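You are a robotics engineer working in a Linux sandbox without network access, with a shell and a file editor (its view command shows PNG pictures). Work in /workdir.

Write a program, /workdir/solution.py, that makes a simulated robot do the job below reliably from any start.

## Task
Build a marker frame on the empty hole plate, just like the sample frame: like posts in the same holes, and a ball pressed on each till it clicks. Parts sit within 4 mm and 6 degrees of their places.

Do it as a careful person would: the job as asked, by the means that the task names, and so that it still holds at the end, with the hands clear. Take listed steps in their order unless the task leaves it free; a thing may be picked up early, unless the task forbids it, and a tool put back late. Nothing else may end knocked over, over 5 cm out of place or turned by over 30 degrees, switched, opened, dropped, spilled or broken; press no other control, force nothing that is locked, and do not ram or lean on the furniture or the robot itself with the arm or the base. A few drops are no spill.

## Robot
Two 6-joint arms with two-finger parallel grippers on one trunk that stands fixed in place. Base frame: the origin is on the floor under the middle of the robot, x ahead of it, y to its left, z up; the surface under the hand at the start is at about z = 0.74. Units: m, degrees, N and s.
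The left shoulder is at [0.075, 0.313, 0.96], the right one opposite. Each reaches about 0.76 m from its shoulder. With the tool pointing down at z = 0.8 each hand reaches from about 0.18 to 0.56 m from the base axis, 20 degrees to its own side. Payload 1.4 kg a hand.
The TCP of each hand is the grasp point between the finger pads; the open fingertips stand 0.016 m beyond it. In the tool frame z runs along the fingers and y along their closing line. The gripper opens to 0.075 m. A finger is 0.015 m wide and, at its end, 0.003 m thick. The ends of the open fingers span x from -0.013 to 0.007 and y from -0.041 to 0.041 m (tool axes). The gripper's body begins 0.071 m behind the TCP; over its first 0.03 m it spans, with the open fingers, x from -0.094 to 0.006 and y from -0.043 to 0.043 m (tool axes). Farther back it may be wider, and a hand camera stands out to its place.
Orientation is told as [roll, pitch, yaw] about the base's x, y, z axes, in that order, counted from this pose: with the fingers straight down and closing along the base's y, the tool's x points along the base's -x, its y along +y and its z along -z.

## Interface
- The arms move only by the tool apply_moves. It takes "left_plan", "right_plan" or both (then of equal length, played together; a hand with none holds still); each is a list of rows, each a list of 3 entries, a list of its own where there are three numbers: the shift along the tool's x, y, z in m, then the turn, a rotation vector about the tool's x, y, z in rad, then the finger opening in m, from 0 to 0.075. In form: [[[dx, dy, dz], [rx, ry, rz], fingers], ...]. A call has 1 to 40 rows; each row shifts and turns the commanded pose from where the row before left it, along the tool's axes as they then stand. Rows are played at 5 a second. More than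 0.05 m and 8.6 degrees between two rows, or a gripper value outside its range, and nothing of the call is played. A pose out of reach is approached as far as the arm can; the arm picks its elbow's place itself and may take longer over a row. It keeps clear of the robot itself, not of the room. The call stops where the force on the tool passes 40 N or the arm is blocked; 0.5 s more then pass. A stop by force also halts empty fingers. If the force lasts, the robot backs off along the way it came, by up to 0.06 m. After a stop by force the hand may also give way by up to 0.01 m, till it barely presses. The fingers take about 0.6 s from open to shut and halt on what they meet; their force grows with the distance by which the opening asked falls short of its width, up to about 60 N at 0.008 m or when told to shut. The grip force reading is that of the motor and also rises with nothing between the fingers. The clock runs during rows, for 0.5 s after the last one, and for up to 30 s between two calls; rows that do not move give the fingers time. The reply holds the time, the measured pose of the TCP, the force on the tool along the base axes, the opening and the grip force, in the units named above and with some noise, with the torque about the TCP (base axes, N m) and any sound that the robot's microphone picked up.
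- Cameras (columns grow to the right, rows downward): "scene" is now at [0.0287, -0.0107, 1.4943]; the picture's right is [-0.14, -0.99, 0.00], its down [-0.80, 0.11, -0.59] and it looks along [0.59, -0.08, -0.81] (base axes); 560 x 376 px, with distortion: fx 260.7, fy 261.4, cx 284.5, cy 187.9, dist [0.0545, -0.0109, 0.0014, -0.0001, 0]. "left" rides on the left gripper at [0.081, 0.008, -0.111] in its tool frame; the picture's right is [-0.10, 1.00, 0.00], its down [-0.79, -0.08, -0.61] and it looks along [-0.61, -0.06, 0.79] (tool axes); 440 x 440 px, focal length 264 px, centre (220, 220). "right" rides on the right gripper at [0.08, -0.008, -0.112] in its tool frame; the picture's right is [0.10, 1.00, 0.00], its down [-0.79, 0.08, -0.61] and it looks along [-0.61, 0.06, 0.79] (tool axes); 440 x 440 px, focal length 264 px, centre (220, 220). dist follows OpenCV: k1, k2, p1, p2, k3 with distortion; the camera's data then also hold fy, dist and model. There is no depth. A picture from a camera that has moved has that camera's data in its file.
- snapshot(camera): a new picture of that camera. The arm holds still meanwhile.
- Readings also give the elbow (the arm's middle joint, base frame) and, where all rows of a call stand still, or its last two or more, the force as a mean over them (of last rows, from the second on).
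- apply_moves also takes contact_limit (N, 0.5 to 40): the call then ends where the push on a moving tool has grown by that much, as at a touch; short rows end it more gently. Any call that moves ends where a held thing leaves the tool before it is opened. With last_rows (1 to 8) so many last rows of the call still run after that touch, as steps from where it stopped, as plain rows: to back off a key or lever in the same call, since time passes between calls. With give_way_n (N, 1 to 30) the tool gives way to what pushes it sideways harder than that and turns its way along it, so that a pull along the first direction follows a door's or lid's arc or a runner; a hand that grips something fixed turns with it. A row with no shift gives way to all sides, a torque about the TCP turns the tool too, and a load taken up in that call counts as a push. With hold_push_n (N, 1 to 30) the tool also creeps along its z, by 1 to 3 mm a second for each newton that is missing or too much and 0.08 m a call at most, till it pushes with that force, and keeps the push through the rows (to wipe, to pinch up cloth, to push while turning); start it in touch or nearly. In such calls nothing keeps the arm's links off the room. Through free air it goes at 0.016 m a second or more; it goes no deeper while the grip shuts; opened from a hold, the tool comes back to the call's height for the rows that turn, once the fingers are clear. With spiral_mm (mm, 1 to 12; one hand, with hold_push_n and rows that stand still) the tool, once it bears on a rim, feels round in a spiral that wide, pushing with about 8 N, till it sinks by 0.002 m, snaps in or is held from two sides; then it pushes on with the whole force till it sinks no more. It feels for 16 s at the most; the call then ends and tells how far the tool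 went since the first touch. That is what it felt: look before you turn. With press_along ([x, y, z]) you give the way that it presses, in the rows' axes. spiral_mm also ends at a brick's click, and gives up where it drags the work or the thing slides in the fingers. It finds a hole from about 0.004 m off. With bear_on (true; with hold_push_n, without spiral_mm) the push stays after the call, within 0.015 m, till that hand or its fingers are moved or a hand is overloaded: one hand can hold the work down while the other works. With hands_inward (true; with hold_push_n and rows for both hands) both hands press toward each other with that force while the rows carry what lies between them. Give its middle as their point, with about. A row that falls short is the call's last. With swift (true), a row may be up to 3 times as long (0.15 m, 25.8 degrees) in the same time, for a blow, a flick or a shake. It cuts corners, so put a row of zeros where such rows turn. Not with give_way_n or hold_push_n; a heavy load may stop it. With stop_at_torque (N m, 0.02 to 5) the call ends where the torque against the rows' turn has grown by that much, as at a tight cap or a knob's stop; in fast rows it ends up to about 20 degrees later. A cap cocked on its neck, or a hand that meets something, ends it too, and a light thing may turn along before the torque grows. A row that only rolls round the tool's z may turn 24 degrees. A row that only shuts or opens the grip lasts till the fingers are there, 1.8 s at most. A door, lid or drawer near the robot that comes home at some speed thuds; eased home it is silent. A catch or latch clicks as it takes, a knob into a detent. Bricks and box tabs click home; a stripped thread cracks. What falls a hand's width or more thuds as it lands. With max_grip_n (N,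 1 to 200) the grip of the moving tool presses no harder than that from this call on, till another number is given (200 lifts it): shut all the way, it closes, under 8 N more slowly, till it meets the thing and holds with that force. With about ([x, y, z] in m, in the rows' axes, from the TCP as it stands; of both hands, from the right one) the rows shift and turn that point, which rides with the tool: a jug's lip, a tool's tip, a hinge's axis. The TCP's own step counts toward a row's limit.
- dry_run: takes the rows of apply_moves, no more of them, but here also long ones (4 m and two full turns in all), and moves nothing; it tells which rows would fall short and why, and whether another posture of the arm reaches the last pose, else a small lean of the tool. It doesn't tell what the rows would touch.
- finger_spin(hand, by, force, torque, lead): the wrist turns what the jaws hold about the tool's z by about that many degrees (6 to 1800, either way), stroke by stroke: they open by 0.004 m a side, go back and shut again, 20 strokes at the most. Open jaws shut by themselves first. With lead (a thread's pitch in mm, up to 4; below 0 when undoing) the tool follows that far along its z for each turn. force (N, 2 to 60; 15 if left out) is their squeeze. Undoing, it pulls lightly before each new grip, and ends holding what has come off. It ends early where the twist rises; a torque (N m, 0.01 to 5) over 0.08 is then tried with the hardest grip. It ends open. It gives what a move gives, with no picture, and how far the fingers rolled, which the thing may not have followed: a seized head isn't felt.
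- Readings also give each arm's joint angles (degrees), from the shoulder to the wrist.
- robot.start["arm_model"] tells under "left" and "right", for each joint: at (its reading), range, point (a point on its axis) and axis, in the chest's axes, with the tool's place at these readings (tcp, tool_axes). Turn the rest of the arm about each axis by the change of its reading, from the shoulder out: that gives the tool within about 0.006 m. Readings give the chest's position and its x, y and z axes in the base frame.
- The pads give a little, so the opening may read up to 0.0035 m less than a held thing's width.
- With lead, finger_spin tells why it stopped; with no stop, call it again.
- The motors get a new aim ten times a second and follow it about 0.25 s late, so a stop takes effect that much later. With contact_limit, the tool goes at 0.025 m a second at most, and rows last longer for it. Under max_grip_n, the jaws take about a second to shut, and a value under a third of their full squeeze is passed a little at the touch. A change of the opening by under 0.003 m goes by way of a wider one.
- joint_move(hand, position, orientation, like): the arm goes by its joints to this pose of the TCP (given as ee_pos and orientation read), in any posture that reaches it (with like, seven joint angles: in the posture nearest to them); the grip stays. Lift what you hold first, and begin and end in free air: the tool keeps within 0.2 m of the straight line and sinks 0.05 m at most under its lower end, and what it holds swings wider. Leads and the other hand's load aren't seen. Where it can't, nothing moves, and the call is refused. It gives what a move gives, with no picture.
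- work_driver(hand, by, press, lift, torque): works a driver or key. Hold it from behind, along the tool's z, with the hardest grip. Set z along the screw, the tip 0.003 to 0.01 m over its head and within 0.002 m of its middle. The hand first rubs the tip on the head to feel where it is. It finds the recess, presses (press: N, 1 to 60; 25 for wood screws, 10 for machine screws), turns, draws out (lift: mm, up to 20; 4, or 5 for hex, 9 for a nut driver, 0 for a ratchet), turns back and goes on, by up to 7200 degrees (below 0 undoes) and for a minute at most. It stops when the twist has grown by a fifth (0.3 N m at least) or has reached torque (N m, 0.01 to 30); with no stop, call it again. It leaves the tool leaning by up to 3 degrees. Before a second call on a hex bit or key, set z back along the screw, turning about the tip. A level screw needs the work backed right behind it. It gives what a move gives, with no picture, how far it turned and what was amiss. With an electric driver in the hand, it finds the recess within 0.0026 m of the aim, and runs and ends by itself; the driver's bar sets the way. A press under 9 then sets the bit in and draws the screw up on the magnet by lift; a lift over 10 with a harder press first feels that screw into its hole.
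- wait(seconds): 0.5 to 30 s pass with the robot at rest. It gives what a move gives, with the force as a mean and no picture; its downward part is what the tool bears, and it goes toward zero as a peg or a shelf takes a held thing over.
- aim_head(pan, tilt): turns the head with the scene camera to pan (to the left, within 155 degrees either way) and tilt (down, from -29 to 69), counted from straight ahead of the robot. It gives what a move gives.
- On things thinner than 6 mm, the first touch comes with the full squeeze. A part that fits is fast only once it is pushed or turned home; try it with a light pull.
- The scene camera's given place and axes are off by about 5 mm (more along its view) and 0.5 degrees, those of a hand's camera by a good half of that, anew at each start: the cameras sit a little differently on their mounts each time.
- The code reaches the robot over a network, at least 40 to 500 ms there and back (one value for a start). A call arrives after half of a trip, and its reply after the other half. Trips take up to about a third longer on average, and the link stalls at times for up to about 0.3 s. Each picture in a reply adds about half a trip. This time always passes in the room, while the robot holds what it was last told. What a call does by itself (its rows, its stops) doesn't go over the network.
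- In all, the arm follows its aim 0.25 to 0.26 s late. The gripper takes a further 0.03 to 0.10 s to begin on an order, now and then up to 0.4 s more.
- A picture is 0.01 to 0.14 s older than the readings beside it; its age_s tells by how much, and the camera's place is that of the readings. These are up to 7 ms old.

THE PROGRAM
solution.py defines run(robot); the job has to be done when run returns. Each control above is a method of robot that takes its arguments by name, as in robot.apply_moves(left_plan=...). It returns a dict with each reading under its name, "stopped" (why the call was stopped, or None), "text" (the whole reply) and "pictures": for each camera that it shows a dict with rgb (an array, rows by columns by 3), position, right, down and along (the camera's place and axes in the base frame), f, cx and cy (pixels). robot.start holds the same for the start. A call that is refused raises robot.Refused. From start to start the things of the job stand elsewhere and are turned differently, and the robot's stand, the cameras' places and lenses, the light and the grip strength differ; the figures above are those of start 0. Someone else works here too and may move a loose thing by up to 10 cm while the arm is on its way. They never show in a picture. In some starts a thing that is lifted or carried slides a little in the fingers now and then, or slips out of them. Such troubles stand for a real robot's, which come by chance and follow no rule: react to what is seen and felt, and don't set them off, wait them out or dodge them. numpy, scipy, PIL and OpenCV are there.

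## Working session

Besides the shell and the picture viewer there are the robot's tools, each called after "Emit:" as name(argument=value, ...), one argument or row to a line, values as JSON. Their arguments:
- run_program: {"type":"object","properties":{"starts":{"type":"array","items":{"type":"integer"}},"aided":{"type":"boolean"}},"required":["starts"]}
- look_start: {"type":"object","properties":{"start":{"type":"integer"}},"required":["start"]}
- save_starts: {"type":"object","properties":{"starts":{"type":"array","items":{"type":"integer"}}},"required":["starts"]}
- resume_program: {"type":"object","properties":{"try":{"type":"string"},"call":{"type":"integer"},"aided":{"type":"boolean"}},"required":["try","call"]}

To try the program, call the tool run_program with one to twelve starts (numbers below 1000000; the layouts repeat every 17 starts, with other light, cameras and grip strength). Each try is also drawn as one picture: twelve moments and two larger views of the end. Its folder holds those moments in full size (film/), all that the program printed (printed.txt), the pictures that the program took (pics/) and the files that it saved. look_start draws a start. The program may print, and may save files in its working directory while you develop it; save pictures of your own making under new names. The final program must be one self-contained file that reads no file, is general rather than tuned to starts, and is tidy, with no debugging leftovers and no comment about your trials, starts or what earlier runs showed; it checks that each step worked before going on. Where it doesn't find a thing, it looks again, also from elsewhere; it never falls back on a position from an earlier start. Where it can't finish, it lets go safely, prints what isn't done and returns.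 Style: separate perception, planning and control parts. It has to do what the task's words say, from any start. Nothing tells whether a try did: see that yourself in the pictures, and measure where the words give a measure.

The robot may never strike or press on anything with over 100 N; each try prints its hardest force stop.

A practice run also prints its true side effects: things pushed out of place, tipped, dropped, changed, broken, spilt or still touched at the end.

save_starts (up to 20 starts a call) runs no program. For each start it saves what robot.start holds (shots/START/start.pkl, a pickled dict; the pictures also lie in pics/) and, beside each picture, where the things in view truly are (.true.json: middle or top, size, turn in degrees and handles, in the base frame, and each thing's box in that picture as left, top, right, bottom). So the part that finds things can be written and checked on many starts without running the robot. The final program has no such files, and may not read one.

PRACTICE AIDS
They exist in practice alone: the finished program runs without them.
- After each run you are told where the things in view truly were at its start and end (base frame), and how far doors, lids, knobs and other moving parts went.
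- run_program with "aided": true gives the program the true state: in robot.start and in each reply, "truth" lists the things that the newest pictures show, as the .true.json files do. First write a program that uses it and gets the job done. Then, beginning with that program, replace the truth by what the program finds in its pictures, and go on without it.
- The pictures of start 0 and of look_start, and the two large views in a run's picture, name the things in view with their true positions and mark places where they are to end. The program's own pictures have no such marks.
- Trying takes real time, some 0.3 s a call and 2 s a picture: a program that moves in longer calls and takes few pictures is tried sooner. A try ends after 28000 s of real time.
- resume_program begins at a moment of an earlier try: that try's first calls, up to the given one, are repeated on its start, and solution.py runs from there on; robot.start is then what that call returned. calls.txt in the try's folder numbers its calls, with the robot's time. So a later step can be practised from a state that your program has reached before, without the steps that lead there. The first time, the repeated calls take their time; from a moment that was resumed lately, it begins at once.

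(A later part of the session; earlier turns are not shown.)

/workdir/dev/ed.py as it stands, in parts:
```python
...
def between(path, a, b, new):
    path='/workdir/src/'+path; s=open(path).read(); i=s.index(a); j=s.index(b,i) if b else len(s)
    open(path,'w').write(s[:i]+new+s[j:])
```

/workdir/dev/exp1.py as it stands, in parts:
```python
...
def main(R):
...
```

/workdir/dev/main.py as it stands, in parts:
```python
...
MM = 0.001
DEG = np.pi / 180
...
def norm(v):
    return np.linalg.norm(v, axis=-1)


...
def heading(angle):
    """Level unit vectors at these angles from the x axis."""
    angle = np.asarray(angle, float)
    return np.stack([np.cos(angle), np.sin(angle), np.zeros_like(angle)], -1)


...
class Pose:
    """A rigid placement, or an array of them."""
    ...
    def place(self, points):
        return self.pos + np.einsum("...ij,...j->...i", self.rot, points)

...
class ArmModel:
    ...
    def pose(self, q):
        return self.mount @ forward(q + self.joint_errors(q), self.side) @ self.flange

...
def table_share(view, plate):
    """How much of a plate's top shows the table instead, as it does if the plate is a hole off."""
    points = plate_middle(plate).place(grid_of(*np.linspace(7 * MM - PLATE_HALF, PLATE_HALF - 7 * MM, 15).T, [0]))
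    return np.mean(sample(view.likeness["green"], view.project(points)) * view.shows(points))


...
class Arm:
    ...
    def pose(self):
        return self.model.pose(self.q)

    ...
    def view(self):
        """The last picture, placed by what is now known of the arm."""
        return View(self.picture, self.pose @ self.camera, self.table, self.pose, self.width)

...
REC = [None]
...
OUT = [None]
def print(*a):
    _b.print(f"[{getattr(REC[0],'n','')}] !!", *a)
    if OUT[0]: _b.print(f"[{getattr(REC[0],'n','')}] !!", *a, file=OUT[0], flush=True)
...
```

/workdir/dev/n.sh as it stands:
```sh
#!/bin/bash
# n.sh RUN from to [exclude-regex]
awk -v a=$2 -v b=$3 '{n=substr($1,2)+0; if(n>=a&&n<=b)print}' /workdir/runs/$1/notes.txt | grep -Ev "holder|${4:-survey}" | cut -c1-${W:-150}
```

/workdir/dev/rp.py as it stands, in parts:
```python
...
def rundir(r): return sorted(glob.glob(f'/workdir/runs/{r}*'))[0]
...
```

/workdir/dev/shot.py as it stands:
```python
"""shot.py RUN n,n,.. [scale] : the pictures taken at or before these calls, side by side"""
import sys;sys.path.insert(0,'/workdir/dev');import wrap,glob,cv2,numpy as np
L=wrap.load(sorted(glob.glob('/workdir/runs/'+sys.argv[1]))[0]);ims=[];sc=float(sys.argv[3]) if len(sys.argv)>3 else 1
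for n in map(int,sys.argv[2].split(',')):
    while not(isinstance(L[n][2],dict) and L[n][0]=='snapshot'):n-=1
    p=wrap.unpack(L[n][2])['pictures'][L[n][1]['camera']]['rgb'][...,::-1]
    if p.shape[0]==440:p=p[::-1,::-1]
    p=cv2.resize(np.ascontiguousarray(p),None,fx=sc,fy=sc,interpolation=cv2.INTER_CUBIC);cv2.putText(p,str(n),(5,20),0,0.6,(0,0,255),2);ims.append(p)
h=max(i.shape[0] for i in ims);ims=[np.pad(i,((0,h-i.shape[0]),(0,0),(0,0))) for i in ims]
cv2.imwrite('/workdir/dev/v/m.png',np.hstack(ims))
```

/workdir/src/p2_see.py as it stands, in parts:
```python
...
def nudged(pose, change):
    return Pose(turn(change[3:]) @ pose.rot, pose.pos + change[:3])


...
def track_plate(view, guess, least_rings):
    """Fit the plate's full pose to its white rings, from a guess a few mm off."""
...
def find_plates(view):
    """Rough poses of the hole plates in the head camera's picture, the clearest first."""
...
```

Emit:
run_program(
  starts=[115,116,608,609,596,598,599,600,602,604,605,610],
  aided=true,
)

```text
start 115: the program ran to its end; ended at 768 s after 437 calls; force stops 0; side effects: none; picture: runs/038_start115/film.png
truly, at the start (base frame, m): hole plate middle [0.353, 0.034, 0.75], turned 65.0 degrees; short post middle [0.539, 0.029, 0.765], turned -29.0 degrees; short post middle [0.534, 0.266, 0.765], turned 140.0 degrees; medium post middle [0.411, 0.291, 0.779], turned -107.0 degrees; medium post middle [0.471, 0.317, 0.779], turned -107.0 degrees; long post middle [0.447, 0.236, 0.788], turned -107.0 degrees; long post middle [0.459, 0.276, 0.788], turned -107.0 degrees; marker ball middle [0.586, -0.276, 0.756], turned -117.0 degrees; marker ball middle [0.619, 0.125, 0.756], turned 119.0 degrees; marker ball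 middle [0.426, -0.156, 0.756], turned -12.0 degrees; marker ball middle [0.551, 0.115, 0.756], turned 166.0 degrees; marker ball middle [0.418, -0.22, 0.756], turned 65.0 degrees; marker ball middle [0.646, -0.054, 0.756], turned 1.0 degrees; post holder middle [0.435, 0.284, 0.75], turned -107.0 degrees; ball holder middle [0.525, -0.19, 0.748], turned -90.0 degrees
truly, at the end (base frame, m): hole plate middle [0.353, 0.034, 0.75], turned 65.0 degrees; short post middle [0.428, 0.086, 0.77], turned -29.0 degrees; short post middle [0.365, -0.05, 0.77], turned 87.0 degrees; medium post middle [0.338, 0.128, 0.779], turned -131.0 degrees; medium post middle [0.341, 0.016, 0.779], turned 176.0 degrees; long post middle [0.274, -0.008, 0.788], turned -77.0 degrees; long post middle [0.317, 0.083, 0.788], turned -178.0 degrees; marker ball middle [0.338, 0.128, 0.82], turned -63.0 degrees; marker ball middle [0.341, 0.016, 0.82], turned 95.0 degrees; marker ball middle [0.274, -0.008, 0.838], turned 24.0 degrees; marker ball middle [0.429, 0.086, 0.802], turned 155.0 degrees; marker ball middle [0.317, 0.083, 0.838], turned 107.0 degrees; marker ball middle [0.365, -0.05, 0.802], turned 13.0 degrees; post holder middle [0.435, 0.284, 0.75], turned -107.0 degrees; ball holder middle [0.525, -0.19, 0.748], turned -90.0 degrees
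[437] !! The frame is complete.

start 116: the program ran to its end; ended at 883 s after 532 calls; force stops 0; side effects: none; picture: runs/038_start116/film.png
truly, at the start (base frame, m): hole plate middle [0.553, -0.088, 0.75], turned -89.0 degrees; short post middle [0.748, 0.136, 0.765], turned 39.0 degrees; short post middle [0.376, 0.035, 0.765], turned 125.0 degrees; medium post middle [0.513, 0.169, 0.779], turned -74.0 degrees; medium post middle [0.55, 0.223, 0.779], turned -74.0 degrees; long post middle [0.573, 0.142, 0.788], turned -74.0 degrees; long post middle [0.561, 0.183, 0.788], turned -74.0 degrees; marker ball middle [0.403, -0.073, 0.756], turned -21.0 degrees; marker ball middle [0.422, -0.374, 0.756], turned -91.0 degrees; marker ball middle [0.583, -0.415, 0.756], turned -109.0 degrees; marker ball middle [0.644, -0.28, 0.756], turned 44.0 degrees; marker ball middle [0.418, -0.2, 0.756], turned 81.0 degrees; marker ball middle [0.528, -0.238, 0.756], turned -170.0 degrees; ball holder middle [0.572, -0.31, 0.748], turned -104.0 degrees; post holder middle [0.537, 0.176, 0.75], turned -74.0 degrees
truly, at the end (base frame, m): hole plate middle [0.553, -0.088, 0.75], turned -89.0 degrees; short post middle [0.509, -0.169, 0.77], turned 17.0 degrees; short post middle [0.506, -0.018, 0.77], turned 108.0 degrees; medium post middle [0.609, -0.166, 0.779], turned -110.0 degrees; medium post middle [0.557, -0.067, 0.779], turned -92.0 degrees; long post middle [0.608, -0.116, 0.788], turned -103.0 degrees; long post middle [0.606, -0.016, 0.788], turned -85.0 degrees; marker ball middle [0.609, -0.166, 0.82], turned -44.0 degrees; marker ball middle [0.557, -0.067, 0.82], turned -54.0 degrees; marker ball middle [0.506,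 -0.018, 0.802], turned -61.0 degrees; marker ball middle [0.606, -0.016, 0.838], turned 68.0 degrees; marker ball middle [0.608, -0.116, 0.838], turned 118.0 degrees; marker ball middle [0.51, -0.168, 0.803], turned -141.0 degrees; ball holder middle [0.572, -0.31, 0.748], turned -104.0 degrees; post holder middle [0.534, 0.174, 0.75], turned -75.0 degrees
[532] !! The frame is complete.

start 608: the program ran to its end; ended at 808 s after 386 calls; force stops 0; side effects: none; picture: runs/038_start608/film.png
truly, at the start (base frame, m): hole plate middle [0.353, 0.034, 0.75], turned 65.0 degrees; short post middle [0.539, 0.029, 0.765], turned -29.0 degrees; short post middle [0.534, 0.266, 0.765], turned 140.0 degrees; medium post middle [0.411, 0.291, 0.779], turned -107.0 degrees; medium post middle [0.471, 0.317, 0.779], turned -107.0 degrees; long post middle [0.447, 0.236, 0.788], turned -107.0 degrees; long post middle [0.459, 0.276, 0.788], turned -107.0 degrees; marker ball middle [0.619, 0.125, 0.756], turned 119.0 degrees; marker ball middle [0.551, 0.115, 0.756], turned 166.0 degrees; marker ball middle [0.418, -0.22, 0.756], turned 65.0 degrees; marker ball middle [0.646, -0.054, 0.756], turned 1.0 degrees; ball holder middle [0.525, -0.19, 0.748], turned -90.0 degrees; post holder middle [0.435, 0.284, 0.75], turned -107.0 degrees
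truly, at the end (base frame, m): hole plate middle [0.353, 0.034, 0.75], turned 65.0 degrees; short post middle [0.428, 0.085, 0.77], turned -29.0 degrees; short post middle [0.365, -0.05, 0.77], turned 87.0 degrees; medium post middle [0.338, 0.128, 0.779], turned -131.0 degrees; medium post middle [0.341, 0.016, 0.779], turned 170.0 degrees; long post middle [0.274, -0.008, 0.788], turned -167.0 degrees; long post middle [0.317, 0.083, 0.788], turned -176.0 degrees; marker ball middle [0.338, 0.128, 0.82], turned -63.0 degrees; marker ball middle [0.365, -0.05, 0.802], turned 88.0 degrees; marker ball middle [0.275, -0.008, 0.838], turned 18.0 degrees; marker ball middle [0.429, 0.085, 0.802], turned 155.0 degrees; marker ball middle [0.341, 0.016, 0.82], turned 100.0 degrees; marker ball middle [0.317, 0.083, 0.838], turned 33.0 degrees; post holder middle [0.435, 0.284, 0.75], turned -107.0 degrees; ball holder middle [0.525, -0.19, 0.748], turned -90.0 degrees
[386] !! The frame is complete.

start 609: the program ran to its end; ended at 974 s after 531 calls; force stops 0; side effects: none; picture: runs/038_start609/film.png
truly, at the start (base frame, m): hole plate middle [0.553, -0.088, 0.75], turned -89.0 degrees; short post middle [0.748, 0.136, 0.765], turned 39.0 degrees; short post middle [0.376, 0.035, 0.765], turned 125.0 degrees; medium post middle [0.513, 0.169, 0.779], turned -74.0 degrees; medium post middle [0.55, 0.223, 0.779], turned -74.0 degrees; long post middle [0.573, 0.142, 0.788], turned -74.0 degrees; long post middle [0.561, 0.183, 0.788], turned -74.0 degrees; marker ball middle [0.403, -0.073, 0.756], turned -21.0 degrees; marker ball middle [0.422, -0.374, 0.756], turned -91.0 degrees; marker ball middle [0.644, -0.28, 0.756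], turned 44.0 degrees; marker ball middle [0.418, -0.2, 0.756], turned 81.0 degrees; marker ball middle [0.528, -0.238, 0.756], turned -170.0 degrees; ball holder middle [0.572, -0.31, 0.748], turned -104.0 degrees; post holder middle [0.537, 0.176, 0.75], turned -74.0 degrees
truly, at the end (base frame, m): hole plate middle [0.553, -0.088, 0.75], turned -89.0 degrees; short post middle [0.509, -0.169, 0.77], turned -83.0 degrees; short post middle [0.506, -0.019, 0.77], turned 107.0 degrees; medium post middle [0.609, -0.166, 0.779], turned -109.0 degrees; medium post middle [0.557, -0.067, 0.779], turned -85.0 degrees; long post middle [0.608, -0.116, 0.788], turned -102.0 degrees; long post middle [0.605, -0.016, 0.788], turned -91.0 degrees; marker ball middle [0.609, -0.166, 0.82], turned -45.0 degrees; marker ball middle [0.509, -0.169, 0.802], turned -64.0 degrees; marker ball middle [0.606, -0.016, 0.838], turned -73.0 degrees; marker ball middle [0.608, -0.116, 0.838], turned 97.0 degrees; marker ball middle [0.557, -0.067, 0.82], turned 93.0 degrees; marker ball middle [0.506, -0.019, 0.802], turned -95.0 degrees; ball holder middle [0.572, -0.31, 0.748], turned -104.0 degrees; post holder middle [0.536, 0.175, 0.75], turned -74.0 degrees
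[233] !! the left arm was stopped: stopped in row 33 (left hand): the held thing left the tool; the commanded pose is now the measured one
[347] !! the right arm was stopped: stopped in row 8 (right hand): the held thing left the tool; the commanded pose is now the measured one
[401] !! the right arm was stopped: stopped in row 7 (right hand): the held thing left the tool; the commanded pose is now the measured one
[531] !! The frame is complete.

start 596: the program ran to its end; ended at 835 s after 425 calls; force stops 0; side effects: none; picture: runs/038_start596/film.png
truly, at the start (base frame, m): hole plate middle [0.435, -0.064, 0.75], turned 37.0 degrees; short post middle [0.339, 0.226, 0.765], turned -83.0 degrees; short post middle [0.695, 0.077, 0.765], turned 48.0 degrees; medium post middle [0.499, 0.182, 0.779], turned -79.0 degrees; medium post middle [0.54, 0.232, 0.779], turned -79.0 degrees; long post middle [0.555, 0.15, 0.788], turned -79.0 degrees; long post middle [0.548, 0.191, 0.788], turned -79.0 degrees; marker ball middle [0.409, -0.234, 0.756], turned 143.0 degrees; marker ball middle [0.614, 0.007, 0.756], turned 144.0 degrees; marker ball middle [0.642, -0.282, 0.756], turned -94.0 degrees; marker ball middle [0.427, -0.373, 0.756], turned 178.0 degrees; marker ball middle [0.483, -0.352, 0.768], turned 137.0 degrees; marker ball middle [0.52, -0.195, 0.755], turned 61.0 degrees; ball holder middle [0.509, -0.293, 0.748], turned -96.0 degrees; post holder middle [0.523, 0.186, 0.75], turned -79.0 degrees
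truly, at the end (base frame, m): hole plate middle [0.435, -0.064, 0.75], turned 37.0 degrees; short post middle [0.406, -0.144, 0.77], turned -96.0 degrees; short post middle [0.526, -0.054, 0.77], turned 24.0 degrees; medium post middle [0.466, 0.026, 0.779], turned -115.0 degrees; medium post middle [0.416, -0.074, 0.779], turned -122.0 degrees; long post middle [0.346, -0.064, 0.788], turned -115.0 degrees; long post middle [0.426, -0.004, 0.788], turned -67.0 degrees; marker ball middle [0.416, -0.074, 0.82], turned 167.0 degrees; marker ball middle [0.526, -0.054, 0.802], turned 137.0 degrees; marker ball middle [0.466, 0.026, 0.82], turned -35.0 degrees; marker ball middle [0.426, -0.003, 0.838], turned -128.0 degrees; marker ball middle [0.346, -0.064, 0.838], turned -176.0 degrees; marker ball middle [0.406, -0.144, 0.802], turned 152.0 degrees; ball holder middle [0.509, -0.293, 0.748], turned -96.0 degrees; post holder middle [0.523, 0.186, 0.75], turned -79.0 degrees
[425] !! The frame is complete.

start 598: the program ran to its end; ended at 837 s after 446 calls; force stops 0; side effects: none; picture: runs/038_start598/film.png
truly, at the start (base frame, m): hole plate middle [0.406, -0.125, 0.75], turned -14.0 degrees; short post middle [0.559, -0.111, 0.765], turned -168.0 degrees; short post middle [0.573, 0.086, 0.765], turned 152.0 degrees; medium post middle [0.406, 0.101, 0.779], turned -98.0 degrees; medium post middle [0.461, 0.136, 0.779], turned -98.0 degrees; long post middle [0.449, 0.052, 0.788], turned -98.0 degrees; long post middle [0.455, 0.094, 0.788], turned -98.0 degrees; marker ball middle [0.636, -0.067, 0.756], turned 159.0 degrees; marker ball middle [0.608, -0.431, 0.756], turned 103.0 degrees; marker ball middle [0.454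, -0.274, 0.756], turned 67.0 degrees; marker ball middle [0.433, -0.402, 0.756], turned 163.0 degrees; marker ball middle [0.603, -0.013, 0.756], turned 148.0 degrees; marker ball middle [0.666, -0.185, 0.751], turned -1.0 degrees; post holder middle [0.431, 0.098, 0.75], turned -98.0 degrees; ball holder middle [0.579, -0.33, 0.748], turned -80.0 degrees
truly, at the end (base frame, m): hole plate middle [0.406, -0.125, 0.75], turned -14.0 degrees; short post middle [0.472, -0.188, 0.77], turned -174.0 degrees; short post middle [0.326, -0.153, 0.77], turned 115.0 degrees; medium post middle [0.496, -0.091, 0.779], turned -105.0 degrees; medium post middle [0.387, -0.116, 0.779], turned -116.0 degrees; long post middle [0.35, -0.056, 0.788], turned -93.0 degrees; long post middle [0.447, -0.079, 0.788], turned -73.0 degrees; marker ball middle [0.387, -0.116, 0.82], turned 153.0 degrees; marker ball middle [0.496, -0.091, 0.82], turned 139.0 degrees; marker ball middle [0.326, -0.153, 0.802], turned 92.0 degrees; marker ball middle [0.35, -0.056, 0.838], turned -143.0 degrees; marker ball middle [0.447, -0.08, 0.838], turned 135.0 degrees; marker ball middle [0.472, -0.188, 0.802], turned -49.0 degrees; ball holder middle [0.579, -0.33, 0.748], turned -80.0 degrees; post holder middle [0.43, 0.097, 0.75], turned -98.0 degrees
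[446] !! The frame is complete.

start 599: the program ran to its end; ended at 1905 s after 820 calls; force stops 0; side effects: none; picture: runs/038_start599/film.png
truly, at the start (base frame, m): hole plate middle [0.658, 0.059, 0.75], turned 95.0 degrees; short post middle [0.578, 0.273, 0.765], turned 83.0 degrees; short post middle [0.539, 0.285, 0.765], turned 159.0 degrees; medium post middle [0.425, 0.261, 0.779], turned -77.0 degrees; medium post middle [0.464, 0.314, 0.779], turned -77.0 degrees; long post middle [0.483, 0.232, 0.788], turned -77.0 degrees; long post middle [0.474, 0.273, 0.788], turned -77.0 degrees; marker ball middle [0.459, -0.132, 0.768], turned 74.0 degrees; marker ball middle [0.583, -0.235, 0.756], turned -31.0 degrees; marker ball middle [0.465, -0.004, 0.756], turned 177.0 degrees; marker ball middle [0.686, -0.18, 0.756], turned 92.0 degrees; marker ball middle [0.482, -0.224, 0.756], turned -28.0 degrees; marker ball middle [0.512, -0.267, 0.756], turned 97.0 degrees; post holder middle [0.449, 0.267, 0.75], turned -77.0 degrees
truly, at the end (base frame, m): hole plate middle [0.632, 0.043, 0.75], turned 89.0 degrees; short post middle [0.578, 0.273, 0.765], turned 83.0 degrees; short post middle [0.677, -0.029, 0.77], turned -175.0 degrees; medium post middle [0.551, 0.125, 0.774], turned -102.0 degrees; medium post middle [0.628, 0.022, 0.779], turned -123.0 degrees; long post middle [0.395, 0.043, 0.783], turned -172.0 degrees; long post middle [0.577, -0.027, 0.788], turned -111.0 degrees; marker ball middle [0.459, -0.132, 0.768], turned 74.0 degrees; marker ball middle [0.583, -0.235, 0.756], turned -31.0 degrees; marker ball middle [0.465, -0.004, 0.756], turned 177.0 degrees; marker ball middle [0.686, -0.18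, 0.756], turned 92.0 degrees; marker ball middle [0.482, -0.224, 0.756], turned -28.0 degrees; marker ball middle [0.512, -0.267, 0.756], turned 97.0 degrees; post holder middle [0.449, 0.266, 0.75], turned -77.0 degrees; ball holder middle [0.503, -0.122, 0.748], turned -85.0 degrees
[72] !! the left arm does not reach
[80] !! the plate is not where it was
[110] !! the long post is not where it was
[120] !! the long post is not where it was
[164] !! the medium post at B2 has gone past its place
[279] !! the plate is not where it was
[313] !! the short post is not where it was
[330] !! the short post has moved
[383] !! the plate is not where it was
[412] !! the long post is not where it was
[422] !! the long post is not where it was
[442] !! the plate is not where it was
[472] !! the short post is not where it was
[524] !! the plate is not where it was
[563] !! the medium post is not where it was
[582] !! the plate is not where it was
[644] !! the long post is not where it was
[654] !! the long post is not where it was
[674] !! the plate is not where it was
[743] !! the medium post is not where it was
[759] !! the plate is not where it was
[794] !! the plate is not where it was
[820] !! Not done: ball at A1, short post at D1, ball at D1, ball at B2, ball at A3, long post at C3, ball at C3, medium post at D3, ball at D3.

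start 600: the program ran to its end; ended at 857 s after 488 calls; force stops 0; side effects: none; picture: runs/038_start600/film.png
truly, at the start (base frame, m): hole plate middle [0.531, 0.088, 0.75], turned -85.0 degrees; short post middle [0.656, 0.112, 0.765], turned 112.0 degrees; short post middle [0.489, 0.421, 0.765], turned 137.0 degrees; medium post middle [0.437, 0.329, 0.779], turned -108.0 degrees; medium post middle [0.498, 0.354, 0.779], turned -108.0 degrees; long post middle [0.472, 0.274, 0.788], turned -108.0 degrees; long post middle [0.485, 0.314, 0.788], turned -108.0 degrees; marker ball middle [0.429, -0.232, 0.768], turned -156.0 degrees; marker ball middle [0.491, -0.281, 0.756], turned 158.0 degrees; marker ball middle [0.416, 0.091, 0.756], turned 83.0 degrees; marker ball middle [0.405, -0.035, 0.751], turned -79.0 degrees; marker ball middle [0.629, -0.154, 0.756], turned -169.0 degrees; ball holder middle [0.434, -0.17, 0.748], turned -82.0 degrees; post holder middle [0.461, 0.321, 0.75], turned -108.0 degrees
truly, at the end (base frame, m): hole plate middle [0.531, 0.088, 0.75], turned -85.0 degrees; short post middle [0.492, 0.006, 0.77], turned 100.0 degrees; short post middle [0.479, 0.155, 0.77], turned 101.0 degrees; medium post middle [0.592, 0.014, 0.779], turned -143.0 degrees; medium post middle [0.533, 0.109, 0.779], turned -137.0 degrees; long post middle [0.587, 0.064, 0.788], turned -155.0 degrees; long post middle [0.578, 0.164, 0.788], turned -155.0 degrees; marker ball middle [0.492, 0.006, 0.802], turned -139.0 degrees; marker ball middle [0.592, 0.014, 0.82], turned -81.0 degrees; marker ball middle [0.587, 0.064, 0.838], turned -159.0 degrees; marker ball middle [0.579, 0.163, 0.838], turned 95.0 degrees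; marker ball middle [0.533, 0.109, 0.82], turned 45.0 degrees; marker ball middle [0.479, 0.155, 0.802], turned -167.0 degrees; post holder middle [0.461, 0.32, 0.75], turned -108.0 degrees; ball holder middle [0.434, -0.17, 0.748], turned -82.0 degrees
[377] !! the ball has moved
[488] !! The frame is complete.

start 602: the program ran to its end; ended at 929 s after 467 calls; force stops 0; side effects: none; picture: runs/038_start602/film.png
truly, at the start (base frame, m): hole plate middle [0.431, 0.03, 0.75], turned -178.0 degrees; short post middle [0.405, 0.277, 0.765], turned 18.0 degrees; short post middle [0.448, 0.299, 0.765], turned -92.0 degrees; medium post middle [0.524, 0.222, 0.779], turned -115.0 degrees; medium post middle [0.587, 0.24, 0.779], turned -115.0 degrees; long post middle [0.552, 0.163, 0.788], turned -115.0 degrees; long post middle [0.569, 0.202, 0.788], turned -115.0 degrees; marker ball middle [0.487, -0.056, 0.752], turned 81.0 degrees; marker ball middle [0.525, -0.106, 0.756], turned 104.0 degrees; marker ball middle [0.586, -0.145, 0.756], turned 75.0 degrees; marker ball middle [0.618, -0.288, 0.756], turned 50.0 degrees; marker ball middle [0.636, -0.232, 0.756], turned -62.0 degrees; marker ball middle [0.346, -0.119, 0.756], turned -1.0 degrees; post holder middle [0.546, 0.212, 0.75], turned -115.0 degrees; ball holder middle [0.419, -0.14, 0.748], turned -81.0 degrees
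truly, at the end (base frame, m): hole plate middle [0.431, 0.03, 0.75], turned -178.0 degrees; short post middle [0.5, 0.079, 0.77], turned -7.0 degrees; short post middle [0.35, 0.073, 0.77], turned -135.0 degrees; medium post middle [0.354, -0.027, 0.779], turned 111.0 degrees; medium post middle [0.452, 0.027, 0.779], turned -77.0 degrees; long post middle [0.404, -0.025, 0.788], turned 156.0 degrees; long post middle [0.503, -0.021, 0.788], turned -139.0 degrees; marker ball middle [0.354, -0.027, 0.82], turned 166.0 degrees; marker ball middle [0.404, -0.025, 0.838], turned 115.0 degrees; marker ball middle [0.452, 0.027, 0.82], turned 88.0 degrees; marker ball middle [0.503, -0.021, 0.838], turned 79.0 degrees; marker ball middle [0.5, 0.079, 0.802], turned -26.0 degrees; marker ball middle [0.35, 0.073, 0.802], turned 35.0 degrees; ball holder middle [0.419, -0.14, 0.748], turned -81.0 degrees; post holder middle [0.545, 0.212, 0.75], turned -115.0 degrees
[467] !! The frame is complete.

start 604: the program ran to its end; ended at 796 s after 430 calls; force stops 0; side effects: none; picture: runs/038_start604/film.png
truly, at the start (base frame, m): hole plate middle [0.459, 0.076, 0.75], turned 0.0 degrees; short post middle [0.689, 0.188, 0.765], turned 109.0 degrees; medium post middle [0.515, 0.251, 0.779], turned -85.0 degrees; medium post middle [0.561, 0.297, 0.779], turned -85.0 degrees; long post middle [0.568, 0.213, 0.788], turned -85.0 degrees; long post middle [0.564, 0.255, 0.788], turned -85.0 degrees; marker ball middle [0.438, -0.306, 0.756], turned 91.0 degrees; marker ball middle [0.44, -0.18, 0.756], turned -43.0 degrees; marker ball middle [0.558, -0.314, 0.756], turned 87.0 degrees; marker ball middle [0.56, -0.212, 0.751], turned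 119.0 degrees; marker ball middle [0.644, 0.007, 0.756], turned 95.0 degrees; marker ball middle [0.413, -0.038, 0.756], turned -121.0 degrees; ball holder middle [0.513, -0.161, 0.748], turned -114.0 degrees; post holder middle [0.539, 0.253, 0.75], turned -85.0 degrees
truly, at the end (base frame, m): hole plate middle [0.459, 0.076, 0.75], turned 0.0 degrees; short post middle [0.538, 0.03, 0.77], turned -77.0 degrees; short post middle [0.388, 0.03, 0.77], turned 72.0 degrees; medium post middle [0.438, 0.08, 0.779], turned -114.0 degrees; medium post middle [0.538, 0.13, 0.779], turned -36.0 degrees; long post middle [0.388, 0.13, 0.788], turned -102.0 degrees; long post middle [0.488, 0.13, 0.788], turned -55.0 degrees; marker ball middle [0.538, 0.03, 0.802], turned 127.0 degrees; marker ball middle [0.388, 0.03, 0.802], turned 23.0 degrees; marker ball middle [0.438, 0.08, 0.82], turned 135.0 degrees; marker ball middle [0.389, 0.13, 0.838], turned -151.0 degrees; marker ball middle [0.539, 0.13, 0.82], turned 94.0 degrees; marker ball middle [0.488, 0.13, 0.838], turned -97.0 degrees; post holder middle [0.539, 0.253, 0.75], turned -85.0 degrees; ball holder middle [0.513, -0.161, 0.748], turned -114.0 degrees
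[430] !! The frame is complete.

start 605: the program ran to its end; ended at 932 s after 467 calls; force stops 0; side effects: none; picture: runs/038_start605/film.png
truly, at the start (base frame, m): hole plate middle [0.485, 0.077, 0.75], turned 93.0 degrees; short post middle [0.555, 0.412, 0.765], turned -41.0 degrees; short post middle [0.591, 0.25, 0.765], turned -140.0 degrees; medium post middle [0.428, 0.311, 0.779], turned -121.0 degrees; medium post middle [0.493, 0.321, 0.779], turned -121.0 degrees; long post middle [0.449, 0.249, 0.788], turned -121.0 degrees; long post middle [0.471, 0.285, 0.788], turned -121.0 degrees; marker ball middle [0.499, -0.127, 0.768], turned 91.0 degrees; marker ball middle [0.623, -0.119, 0.756], turned -11.0 degrees; marker ball middle [0.5, -0.223, 0.756], turned 48.0 degrees; marker ball middle [0.606, 0.0, 0.756], turned 112.0 degrees; marker ball middle [0.42, -0.167, 0.756], turned 131.0 degrees; marker ball middle [0.651, -0.205, 0.751], turned -143.0 degrees; ball holder middle [0.514, -0.137, 0.748], turned -82.0 degrees; post holder middle [0.45, 0.298, 0.75], turned -121.0 degrees
truly, at the end (base frame, m): hole plate middle [0.485, 0.077, 0.75], turned 93.0 degrees; short post middle [0.527, 0.158, 0.77], turned -63.0 degrees; short post middle [0.534, 0.008, 0.77], turned 166.0 degrees; medium post middle [0.482, 0.056, 0.779], turned -133.0 degrees; medium post middle [0.427, 0.154, 0.779], turned -175.0 degrees; long post middle [0.434, 0.004, 0.788], turned -151.0 degrees; long post middle [0.43, 0.104, 0.788], turned -169.0 degrees; marker ball middle [0.482, 0.056, 0.82], turned 110.0 degrees; marker ball middle [0.43, 0.104, 0.838], turned 19.0 degrees; marker ball middle [0.434, 0.004, 0.838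], turned 0.0 degrees; marker ball middle [0.427, 0.154, 0.82], turned 148.0 degrees; marker ball middle [0.527, 0.158, 0.802], turned 160.0 degrees; marker ball middle [0.534, 0.008, 0.802], turned -40.0 degrees; post holder middle [0.449, 0.298, 0.75], turned -121.0 degrees; ball holder middle [0.514, -0.137, 0.748], turned -82.0 degrees
[467] !! The frame is complete.

start 610: the program ran to its end; ended at 1018 s after 506 calls; force stops 0; side effects: none; picture: runs/038_start610/film.png
truly, at the start (base frame, m): hole plate middle [0.494, 0.068, 0.75], turned 31.0 degrees; short post middle [0.521, 0.367, 0.765], turned -33.0 degrees; short post middle [0.349, 0.298, 0.765], turned -138.0 degrees; medium post middle [0.464, 0.277, 0.779], turned -90.0 degrees; medium post middle [0.514, 0.319, 0.779], turned -90.0 degrees; long post middle [0.514, 0.235, 0.788], turned -90.0 degrees; long post middle [0.514, 0.277, 0.788], turned -90.0 degrees; marker ball middle [0.642, -0.109, 0.756], turned 10.0 degrees; marker ball middle [0.592, -0.248, 0.756], turned 68.0 degrees; marker ball middle [0.644, -0.166, 0.756], turned -92.0 degrees; marker ball middle [0.402, -0.145, 0.756], turned 133.0 degrees; marker ball middle [0.614, -0.086, 0.754], turned -94.0 degrees; marker ball middle [0.461, -0.096, 0.756], turned 130.0 degrees; post holder middle [0.489, 0.277, 0.75], turned -90.0 degrees; ball holder middle [0.525, -0.14, 0.748], turned -90.0 degrees
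truly, at the end (base frame, m): hole plate middle [0.494, 0.068, 0.75], turned 31.0 degrees; short post middle [0.456, -0.008, 0.77], turned -117.0 degrees; short post middle [0.586, 0.069, 0.77], turned -131.0 degrees; medium post middle [0.534, 0.154, 0.779], turned -101.0 degrees; medium post middle [0.474, 0.06, 0.779], turned -120.0 degrees; long post middle [0.405, 0.078, 0.788], turned -73.0 degrees; long post middle [0.491, 0.129, 0.788], turned -72.0 degrees; marker ball middle [0.491, 0.129, 0.838], turned 40.0 degrees; marker ball middle [0.405, 0.078, 0.838], turned 111.0 degrees; marker ball middle [0.474, 0.06, 0.82], turned -57.0 degrees; marker ball middle [0.534, 0.154, 0.82], turned 75.0 degrees; marker ball middle [0.586, 0.069, 0.802], turned -10.0 degrees; marker ball middle [0.456, -0.008, 0.802], turned 159.0 degrees; post holder middle [0.489, 0.277, 0.75], turned -90.0 degrees; ball holder middle [0.525, -0.14, 0.748], turned -90.0 degrees
[218] !! the ball is not where it was
[374] !! the ball is not where it was
[506] !! The frame is complete.
```

```bash
cd /workdir; W=170 dev/n.sh 038_start599 0 170 'steer|refit|held' | head -120
```

```text
[10] survey 2 s@[540.  282.5 755. ] s@[577.8 269.9 755. ] m@[464.5 310.  760. ] m@[425.5 258.5 760. ] l@[477.5 272.  760. ] l@[484.5 230.  760. ] b@[ 586. -238.  760.] b@
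[12]l shift [-1.78  1.77 -0.97] 
[14]l shift None 
[16]l shift [-1.73  1.79 -1.01] 
[20]r shift [-1.57  1.29  2.62] 
[22]r shift [-1.61  1.27  2.52] 
[26]l plate 12 [ 3.89 -6.   13.68] [-2.06 -2.41 -0.47] 
[28]l plate 12 [ 2.15 -1.62  2.41] [-0.42 -0.48  0.19] 
[30]l plate 11 [-2.75 -1.66 -0.17] [ 0.02  0.02 -0.28] 
[32]l plate 11 [-0.46  0.99 -0.15] [ 0.07 -0.07 -0.06] 
[34]l plate 11 [-1.17  0.94 -0.43] [0.11 0.02 0.06] 
[36]l plate 12 [ 0.02 -2.14 -0.31] [-0.11  0.06  0.12] 
[40]r plate 8 [ 48.87 -14.81 -24.56] [-0.88  4.94 -2.17] 
[41]r OFF [-0.   -1.06 -0.25  0.27 -0.05 -0.02] 
[42]r plate 9 [-50.14  -3.47  -0.08] [-0.16  0.29  0.06] 
[45]r plate 11 [0.23 1.61 0.4 ] [ 0.01 -0.04  0.09] 
[47]r plate 10 [-0.97 -0.71 -0.45] [-0.02  0.02  0.  ] 
[49]r plate 12 [ 1.31 -0.62  0.55] [-0.04 -0.11 -0.11] 
[51]r plate 12 [-1.81  1.    0.06] [ 0.27 -0.1   0.09] 
[54] survey 2 s@[540.  282.5 755. ] s@[577.8 269.9 755. ] m@[464.5 310.  760. ] m@[426.5 259.5 760. ] l@[477.5 272.  760. ] l@[484.5 230.  760. ] b@[ 585.5 -238.   760. ]
[54] head shift [18.53 -1.29  0.  ] 
[55] survey 2 s@[559.5 282.  755. ] s@[595.8 267.9 755. ] m@[482.5 309.5 760. ] m@[444.5 257.5 760. ] l@[496.  270.5 760. ] l@[503.  228.5 760. ] b@[ 604.  -239.5  760. ]
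[55] MOVE 1 m@[444.5 257.5 760. ] medium post at B2 48.00 5.07 True [-0.04 -0.02  0.  ] 
[57] study 0.64 0.50 m@[426.2 261.2 760. ] 
[57] study 0.61 0.31 m@[484.6 242.5 766.5]ax[-0.92  0.4  -0.  ] 
[60] survey 2 m@[426.2 261.2 760. ] s@[559.5 282.  755. ] s@[595.8 267.9 755. ] m@[482.5 309.5 760. ] l@[496.  270.5 760. ] l@[503.  228.5 760. ] b@[486.  -8. 760.] b@[ 6
[60] MOVE 1 m@[426.2 261.2 760. ] medium post at B2 48.00 5.07 True [-0.04 -0.02  0.  ] 
[62] study 1.10 1.00 m@[424.2 261.3 755. ] 
[62] study 0.89 0.41 m@[477.1 249.9 746.5]ax[-0.97  0.22 -0.  ] 
[64]l at 1.00 m@[429.3 260.9 755. ] [-5.65  0.95  2.1 ] 
[66]l at 1.00 m@[430.4 260.6 755. ] [-6.88  1.15  2.55] 
[68]l at 1.00 m@[428.7 260.8 755. ] [-4.94  0.83  1.91] 
[68]l gripping [22.68  0.51 28.92] [-0.74  0.   -0.67] 
[69]l gripped  F=[-0.  0.  0.] w=11.4 
[71]l OFF [ 0.05 -0.4  -1.66  0.46 -0.44 -0.52] 
[72]l plate 7 [23.9   9.65  0.83] [-0.04 -0.08  0.43] 
[72] !! the left arm does not reach
[78] survey 2 s@[556.5 280.5 755. ] s@[595.8 267.9 755. ] m@[482.5 309.5 760. ] m@[358.  520.9 746.5]ax[0.91 0.41 0.  ] l@[496.  270.5 760. ] l@[503.  228.5 760. ] b@[ 60
[78] PLATE MOVED [-16.11  -2.3    0.  ] 0.16 
[80]l plate not seen 
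[80] !! the plate is not where it was
[85] survey 2 s@[559.5 282.  755. ] s@[595.8 267.9 755. ] m@[482.5 309.5 760. ] m@[360.1 522.4 746.5]ax[0.91 0.41 0.  ] l@[496.  270.5 760. ] l@[503.  228.5 760. ] b@[ 70
[85]l SET DOWN m@[440.  60. 755.] 0.00 
[88]l down [ 0.71 -1.64 -3.53]  F=[ 0.  0. -1.] w=11.3 
[89]l down [ 3.68 -3.33 -3.92]  F=[-1.  0.  0.] w=11.3 
[95] survey 2 m@[440.  60. 755.] s@[556.5 280.5 755. ] s@[595.8 267.9 755. ] m@[482.5 309.5 760. ] m@[475.5  60.9 755. ] l@[496.  270.5 760. ] l@[502.5 228.  760. ] b@[ 7
[97]l plate not seen 
[99]l plate not seen 
[103]r plate 12 [18.75  2.1  -0.13] [-0.12  0.03 -0.3 ] 
[105]r plate 11 [-0.47  0.74  1.15] [ 0.05 -0.02  0.09] 
[107] inspect short post at A1 [0.] 
[107] inspect ball at A1 [0.] 
[107] inspect short post at D1 [0. 0.] 
[107] inspect ball at D1 [0. 0.] 
[107] inspect medium post at B2 [0. 0.] 
[107] inspect ball at B2 [0.06 0.05] 
[107] inspect long post at A3 [0. 0.] 
[107] inspect ball at A3 [0.07 0.  ] 
[107] inspect long post at C3 [0. 0.] 
[107] inspect ball at C3 [0. 0.] 
[107] inspect medium post at D3 [0. 0.] 
[107] inspect ball at D3 [0. 0.] 
[108] survey 2 m@[440.  60. 755.] s@[556.5 280.5 755. ] s@[595.8 267.9 755. ] m@[482.5 309.5 760. ] m@[475.5  60.9 755. ] l@[496.  270.5 760. ] l@[503.  228.5 760. ] b@[ 
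[108] PLATE MOVED [-10.03  -1.67   0.  ] 0.33 
[108] MOVE 1 l@[503.  228.5 760. ] long post at A3 48.00 6.40 True [-0.04 -0.02  0.  ] 
[110] study 0.49 0.00 l@[545.6 262.8 766.5]ax[-1. -0. -0.] 
[110] !! the long post is not where it was
[118] survey 2 m@[440.  60. 755.] s@[556.5 280.5 755. ] s@[595.8 267.9 755. ] m@[482.5 309.5 760. ] m@[475.5  60.9 755. ] l@[496.  270.5 760. ] b@[ 604.  -239.5  760. ] b
[118] MOVE 1 l@[496.  270.5 760. ] long post at A3 48.00 6.37 True [-0.04 -0.02  0.  ] 
[120] !! the long post is not where it was
[128] survey 2 m@[440.  60. 755.] s@[556.5 280.5 755. ] s@[595.8 267.9 755. ] m@[482.5 309.5 760. ] m@[475.5  60.9 755. ] b@[ 604.  -239.5  760. ] b@[486.  -8. 760.] b@[ 
[128] MOVE 1 m@[440.  60. 755.] medium post at B2 51.00 29.79 True [-0.04 -0.02  0.  ] 
[130] study 1.04 1.00 m@[431.1  59.3 755. ] 
[130] study 0.98 0.43 m@[491.1  19.3 746.5]ax[-0.84  0.55 -0.  ] 
[132]l at 1.00 m@[427.9  61.4 755. ] [ 3.65 -2.44 -1.47] 
[136]l at 0.95 m@[427.6  61.6 755. ] [ 4.02 -2.69 -1.53] 
[136]l gripping [24.81  0.19 27.23] [-0.78 -0.   -0.62] 
[137]l gripped  F=[ 0.  1. -0.] w=11.5 
[140]l plate 4 [ 7.95  1.77 -0.49] [ 0.1   0.12 -0.18] 
[141]l OFF [ 0.09 -1.33  1.47 -1.21  0.11  0.08] 
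[142]l plate 7 [ 1.57 -0.34  0.65] [-0.02 -0.05 -0.02] 
[144]l CREEP [ 0.02 -0.16 -0.47 -0.28 -0.    0.07] 
[147]l plate 5 [ 0.58 -0.07 -0.35] [-0.01 -0.03  0.03] 
[147]       truth [('hole p', [0.658, 0.059, 0.75], 0)] thought [0.6818, 0.0341, 0.8038] 
[148]l dipped [3.38 0.06 5.45]  F=[-5.  1.  2.] w=11.5 
[149]l CREPT 
[151]l plate 5 [ 0.61  0.9  -1.68] [0.03 0.07 0.05] 
[151]l gap [ 5.35 -1.8  25.12]  F=[-1.  1.  0.] w=11.5 
[152]l pushed 5 [-1.78  1.97 -6.13]  F=[-3.  1.  8.] w=11.5 
[153]l plate 6 [-0.9   1.53 -5.11] [0.07 0.48 0.05] 
[153]l gap [-0.49  0.22 13.69]  F=[-3.  1.  8.] w=11.5 
[153]       truth [('hole p', [0.658, 0.059, 0.75], 0)] thought [0.6785, 0.0363, 0.7905] 
[156]l CREPT 
[158]l plate 4 [ 0.65  1.13 -0.49] [-0.02  0.09  0.05] 
[160]l plate 5 [ 0.86  0.18 -0.38] [-0.01 -0.01  0.03] 
[160]       truth [('hole p', [0.658, 0.059, 0.75], 0)] thought [0.6828, 0.0346, 0.8067] 
[161]l dipped [ 5.34 -0.58 -0.55]  F=[ 0. -0.  1.] w=11.5 
[162]l plate 5 [ 1.39  0.96 -0.86] [0.01 0.05 0.08] 
[162]l gap [ 4.56 -1.45 14.91]  F=[ 0. -0.  1.] w=11.5 
[163]l pushed 5 [ 4.4   0.41 -5.28]  F=[-3.  1. 10.] w=11.5 
[164]l plate not seen 
[164]l gap [5.05 0.52 9.33]  F=[-3.  1. 10.] w=11.5 
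[164] !! the medium post at B2 has gone past its place
[169] survey 2 s@[559.5 282.  755. ] s@[596.3 268.4 755. ] m@[482.5 309.5 760. ] m@[376.5 518.4 746.5]ax[0.81 0.59 0.  ] b@[ 604.  -239.5  760. ] b@[486.  -8. 760.] b@[ 7
[169]l SET DOWN m@[ 400. -220.  755.] 0.00 
```

```bash
cd /workdir; grep -h "head shift" runs/0{27,28,30,38}*/notes.txt | python3 -c "
import sys,numpy as np
A=np.array([l[l.rfind('[')+1:l.rfind(']')].split() for l in sys.stdin],float);print(len(A),A.mean(0),A.std(0));print(np.sort(np.linalg.norm(A,axis=1)).round(0))"
python3 - <<'E'
import glob,re,numpy as np
# first sights of each arm
rows=[]
for f in sorted(glob.glob('/workdir/runs/0[23]*/notes.txt')):
    r=f.split('/')[-2]
    if int(r[:3])<26: continue
    n={'l':0,'r':0}
    for l in open(f):
        if 'head shift' in l: break
        m=re.match(r'\[(\d+)\]([lr]) plate (\d+) \[(.*?)\] \[(.*?)\]',l)
        if m:
            n[m[2]]+=1;d=np.array(m[4].split(),float);t=np.array(m[5].split(),float)
            rows.append((n[m[2]],np.linalg.norm(d[:2]),abs(d[2]),np.linalg.norm(t)))
            if np.linalg.norm(d[:2])>(30 if n[m[2]]==1 else 10): print(r,l.strip())
A=np.array(rows)
for k in range(1,5): print(k,np.percentile(A[A[:,0]==k,1:],[50,90,99],axis=0).round(1).tolist())
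E
python3 dev/shot.py 038_start599 40,42,72 1.1
```

```text
48 [1.00770833 1.76770833 0.        ] [7.65624207 4.97508971 0.        ]
[ 0.  1.  2.  3.  3.  4.  4.  4.  4.  5.  5.  5.  5.  5.  5.  5.  6.  6.
  6.  6.  6.  6.  6.  7.  7.  8.  8.  8.  8.  8.  8.  8.  9.  9.  9. 11.
 11. 11. 12. 12. 12. 13. 13. 16. 17. 19. 21. 22.]
028_start102 [38]r plate 8 [-33.6  -56.08  -7.42] [-2.18  3.78 -2.42]
028_start102 [40]r plate 12 [31.66 38.55 -0.31] [-0.65  0.33  0.21]
038_start599 [40]r plate 8 [ 48.87 -14.81 -24.56] [-0.88  4.94 -2.17]
038_start599 [42]r plate 9 [-50.14  -3.47  -0.08] [-0.16  0.29  0.06]
1 [[9.8, 3.8, 2.6], [16.4, 13.8, 5.0], [46.9, 19.6, 6.3]]
2 [[1.7, 1.0, 0.4], [3.8, 2.7, 0.7], [43.4, 3.2, 1.2]]
3 [[1.2, 0.4, 0.1], [2.4, 0.9, 0.2], [4.3, 1.7, 0.3]]
4 [[0.9, 0.2, 0.1], [2.0, 0.8, 0.3], [2.8, 1.7, 0.4]]
```

View /workdir/dev/v/m.png

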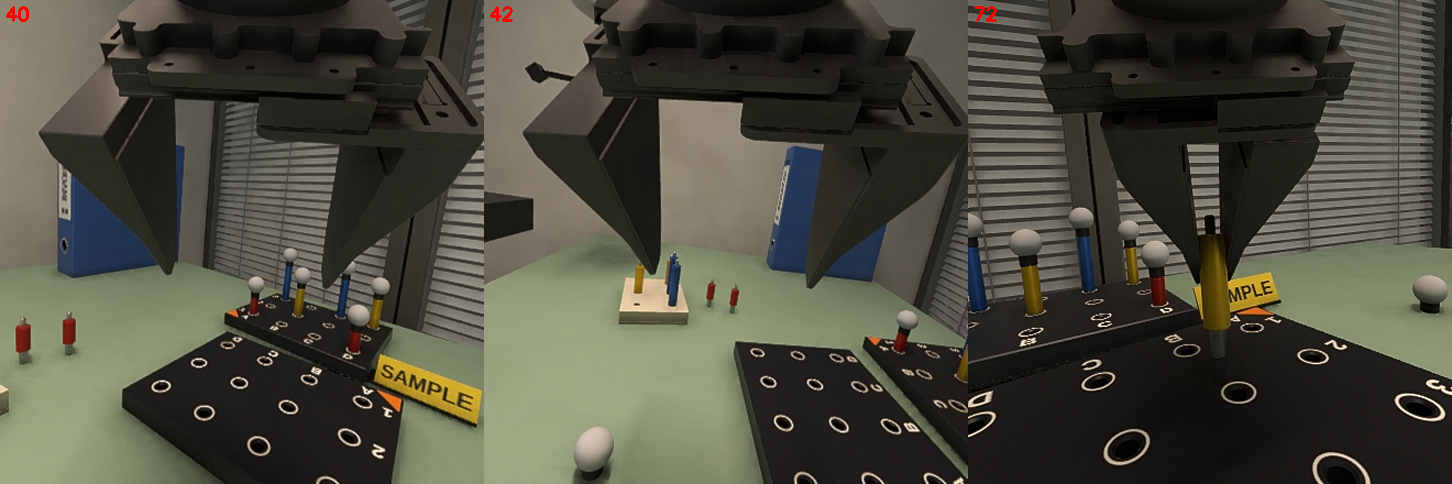

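```bash
cd /workdir; cat > /tmp/b.py <<'E'
import sys,io;sys.path.insert(0,'/workdir/dev')
from rp import *
import pickle
run=sys.argv[1];at=list(map(int,sys.argv[2].split(',')))
R=main.REC[0]=wrap.Rec(None,rundir(run),max(at));main.OUT[0]=io.StringIO()
tp=main.track_plate;sp=main.search_plate
def t(view,guess,least):
    s=tp(view,guess,least)
    if R.n in at and view.tool is not None:
        s0=tp(view,guess,0)
        print(R.n,'track from',guess.pos/MM,least,'->',None if s0 is None else (s0.rings,s0.pose.pos/MM,round(table_share(view,s0.pose),3)))
    return s
def s(view,guess,reach,swing):
    o=sp(view,guess,reach,swing)
    if R.n in at and view.tool is not None: print(R.n,'search',guess.pos/MM,reach/MM,'->',o[0].pos/MM,o[0].yaw/DEG,o[1],o[3])
    return o
main.track_plate=t;main.search_plate=s
try: main.run(R)
except wrap.End as e: print(e)
E
python3 /tmp/b.py 038_start599 40,42,72
```

```text
40 search [647.57  64.9  760.  ] 63.20758100582728 -> [626.57  28.9  760.  ] 89.06122621248305 7.8787403 [ 0.79  0.71  0.62  0.57  0.73  0.6   1.    1.   -0.    0.58  1.    1.  ]
40 track from [634.5   36.65 752.73] 6 -> (6, array([646.02,  46.91, 740.76]), np.float32(0.0))
40 track from [643.7   96.85 740.01] 7 -> None
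40 track from [596.25  44.66 744.93] 7 -> None
40 track from [648.35  -3.03 741.51] 7 -> None
40 track from [695.8   49.17 736.58] 7 -> (8, array([696.44,  50.09, 735.44]), np.float32(0.029))
42 search [724.63  58.22 760.  ] 73.18544480555936 -> [673.63  55.22 760.  ] 93.27587419927247 11.683426 [0.1  1.   1.   1.   0.16 1.   1.   1.   0.1  1.   1.   1.  ]
42 track from [674.49  54.43 759.61] 6 -> (9, array([674.49,  54.75, 759.92]), np.float32(0.0))
42 track from [671.58 104.66 759.8 ] 10 -> None
42 track from [624.58  51.84 760.18] 10 -> None
42 track from [677.4    4.83 760.05] 10 -> (6, array([677.39,   4.81, 760.07]), np.float32(0.0))
42 track from [724.41  57.66 759.66] 10 -> None
72 track from [674.03  58.27 760.  ] 2 -> None
72 search [674.03  58.27 760.  ] 15.0 -> [659.03  67.27 760.  ] 89.88434272482985 8.529996 [1.   0.81 0.42 0.55 1.   0.84 0.16 0.02 0.82 0.42 0.   0.  ]
72 track from [650.05  63.73 763.74] 4 -> (5, array([648.12,  63.71, 760.92]), np.float32(0.0))
72 track from [643.91 113.53 761.01] 6 -> (6, array([643.91, 113.55, 760.73]), np.float32(0.0))
72 track from [598.29  59.51 760.81] 6 -> (5, array([598.28,  59.53, 760.71]), np.float32(0.0))
72 track from [652.32  13.89 760.82] 6 -> None
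72 track from [697.94  67.92 761.02] 6 -> (7, array([697.93,  67.92, 760.83]), np.float32(0.004))
[72] !! the left arm does not reach
end of log
```

```bash
cd /workdir; python3 - <<'E'
import sys;sys.path.insert(0,'dev')
from ed import *
between('p2_see.py','    first = track_plate(view, nudged(pose, change * doubt), least_rings)','def find_plates(view):','''    first = track_plate(view, nudged(pose, change * doubt), 4)
    if first is None:
        return None
    best = track_plate(view, first.pose, least_rings)
    for a_hole_off in first.pose.place(heading(np.arange(4) * 90 * DEG) * HOLE_PITCH):
        to_beat = max(least_rings, (best or first).rings + 2)
        best = track_plate(view, Pose(first.pose.rot, a_hole_off), to_beat) or best
    return best


''')
E
sed -n '/^def locate_plate/,/^def find_table/p' src/p2_see.py; cat dev/ed.py
```

```text
def locate_plate(view, guess, least_rings, reach):
    """The plate's pose in a hand camera's picture, when the guess may be off by reach."""
    pose, score, rings, strength = search_plate(view, guess, reach, 9 * DEG)
    clear = strength > 0.35
    if clear.sum() < 4 or score < 5:
        return None
    doubt = np.repeat([15 * MM, 4 * DEG], 3)
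    seen = view.project(rings[clear])

    def misfit(values):
        pixels = view.project(nudged(pose, values * doubt).place(HOLES[clear]))
        return np.concatenate([(pixels - seen).ravel() / 0.7, values])

    change = least_squares(misfit, np.zeros(6), loss="soft_l1").x
    first = track_plate(view, nudged(pose, change * doubt), 4)
    if first is None:
        return None
    best = track_plate(view, first.pose, least_rings)
    for a_hole_off in first.pose.place(heading(np.arange(4) * 90 * DEG) * HOLE_PITCH):
        to_beat = max(least_rings, (best or first).rings + 2)
        best = track_plate(view, Pose(first.pose.rot, a_hole_off), to_beat) or best
    return best


def find_plates(view):
    """Rough poses of the hole plates in the head camera's picture, the clearest first."""
    chart = Chart(view, *WORK_AREA, 4 * MM, (TABLE_Z + PLATE_Z) / 2)
    found = []
    for middle in find_rectangles(chart, chart.draw(view.likeness["plate"]), PLATE_HALF, 4, 0.35):
        tries = []
        for yaw in (middle.yaw, middle.yaw + np.pi):
            pos = middle.pos - turn_about(Z, yaw) @ PLATE_MIDDLE
            tries.append(search_plate(view, level_pose(*pos, yaw), 21 * MM, 6 * DEG)[:2])
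        found.append(max(tries, key=lambda result: result[1]))
    found.sort(key=lambda result: -result[1])
    return [pose for pose, score in found if score > 7 and table_share(view, pose) < 0.1][:2]


def find_table(view):
def sub(path, old, new):
    path='/workdir/src/'+path; s=open(path).read()
    assert s.count(old)==1, (path, s.count(old), old[:60])
    open(path,'w').write(s.replace(old,new))
def between(path, a, b, new):
    path='/workdir/src/'+path; s=open(path).read(); i=s.index(a); j=s.index(b,i) if b else len(s)
    open(path,'w').write(s[:i]+new+s[j:])
```

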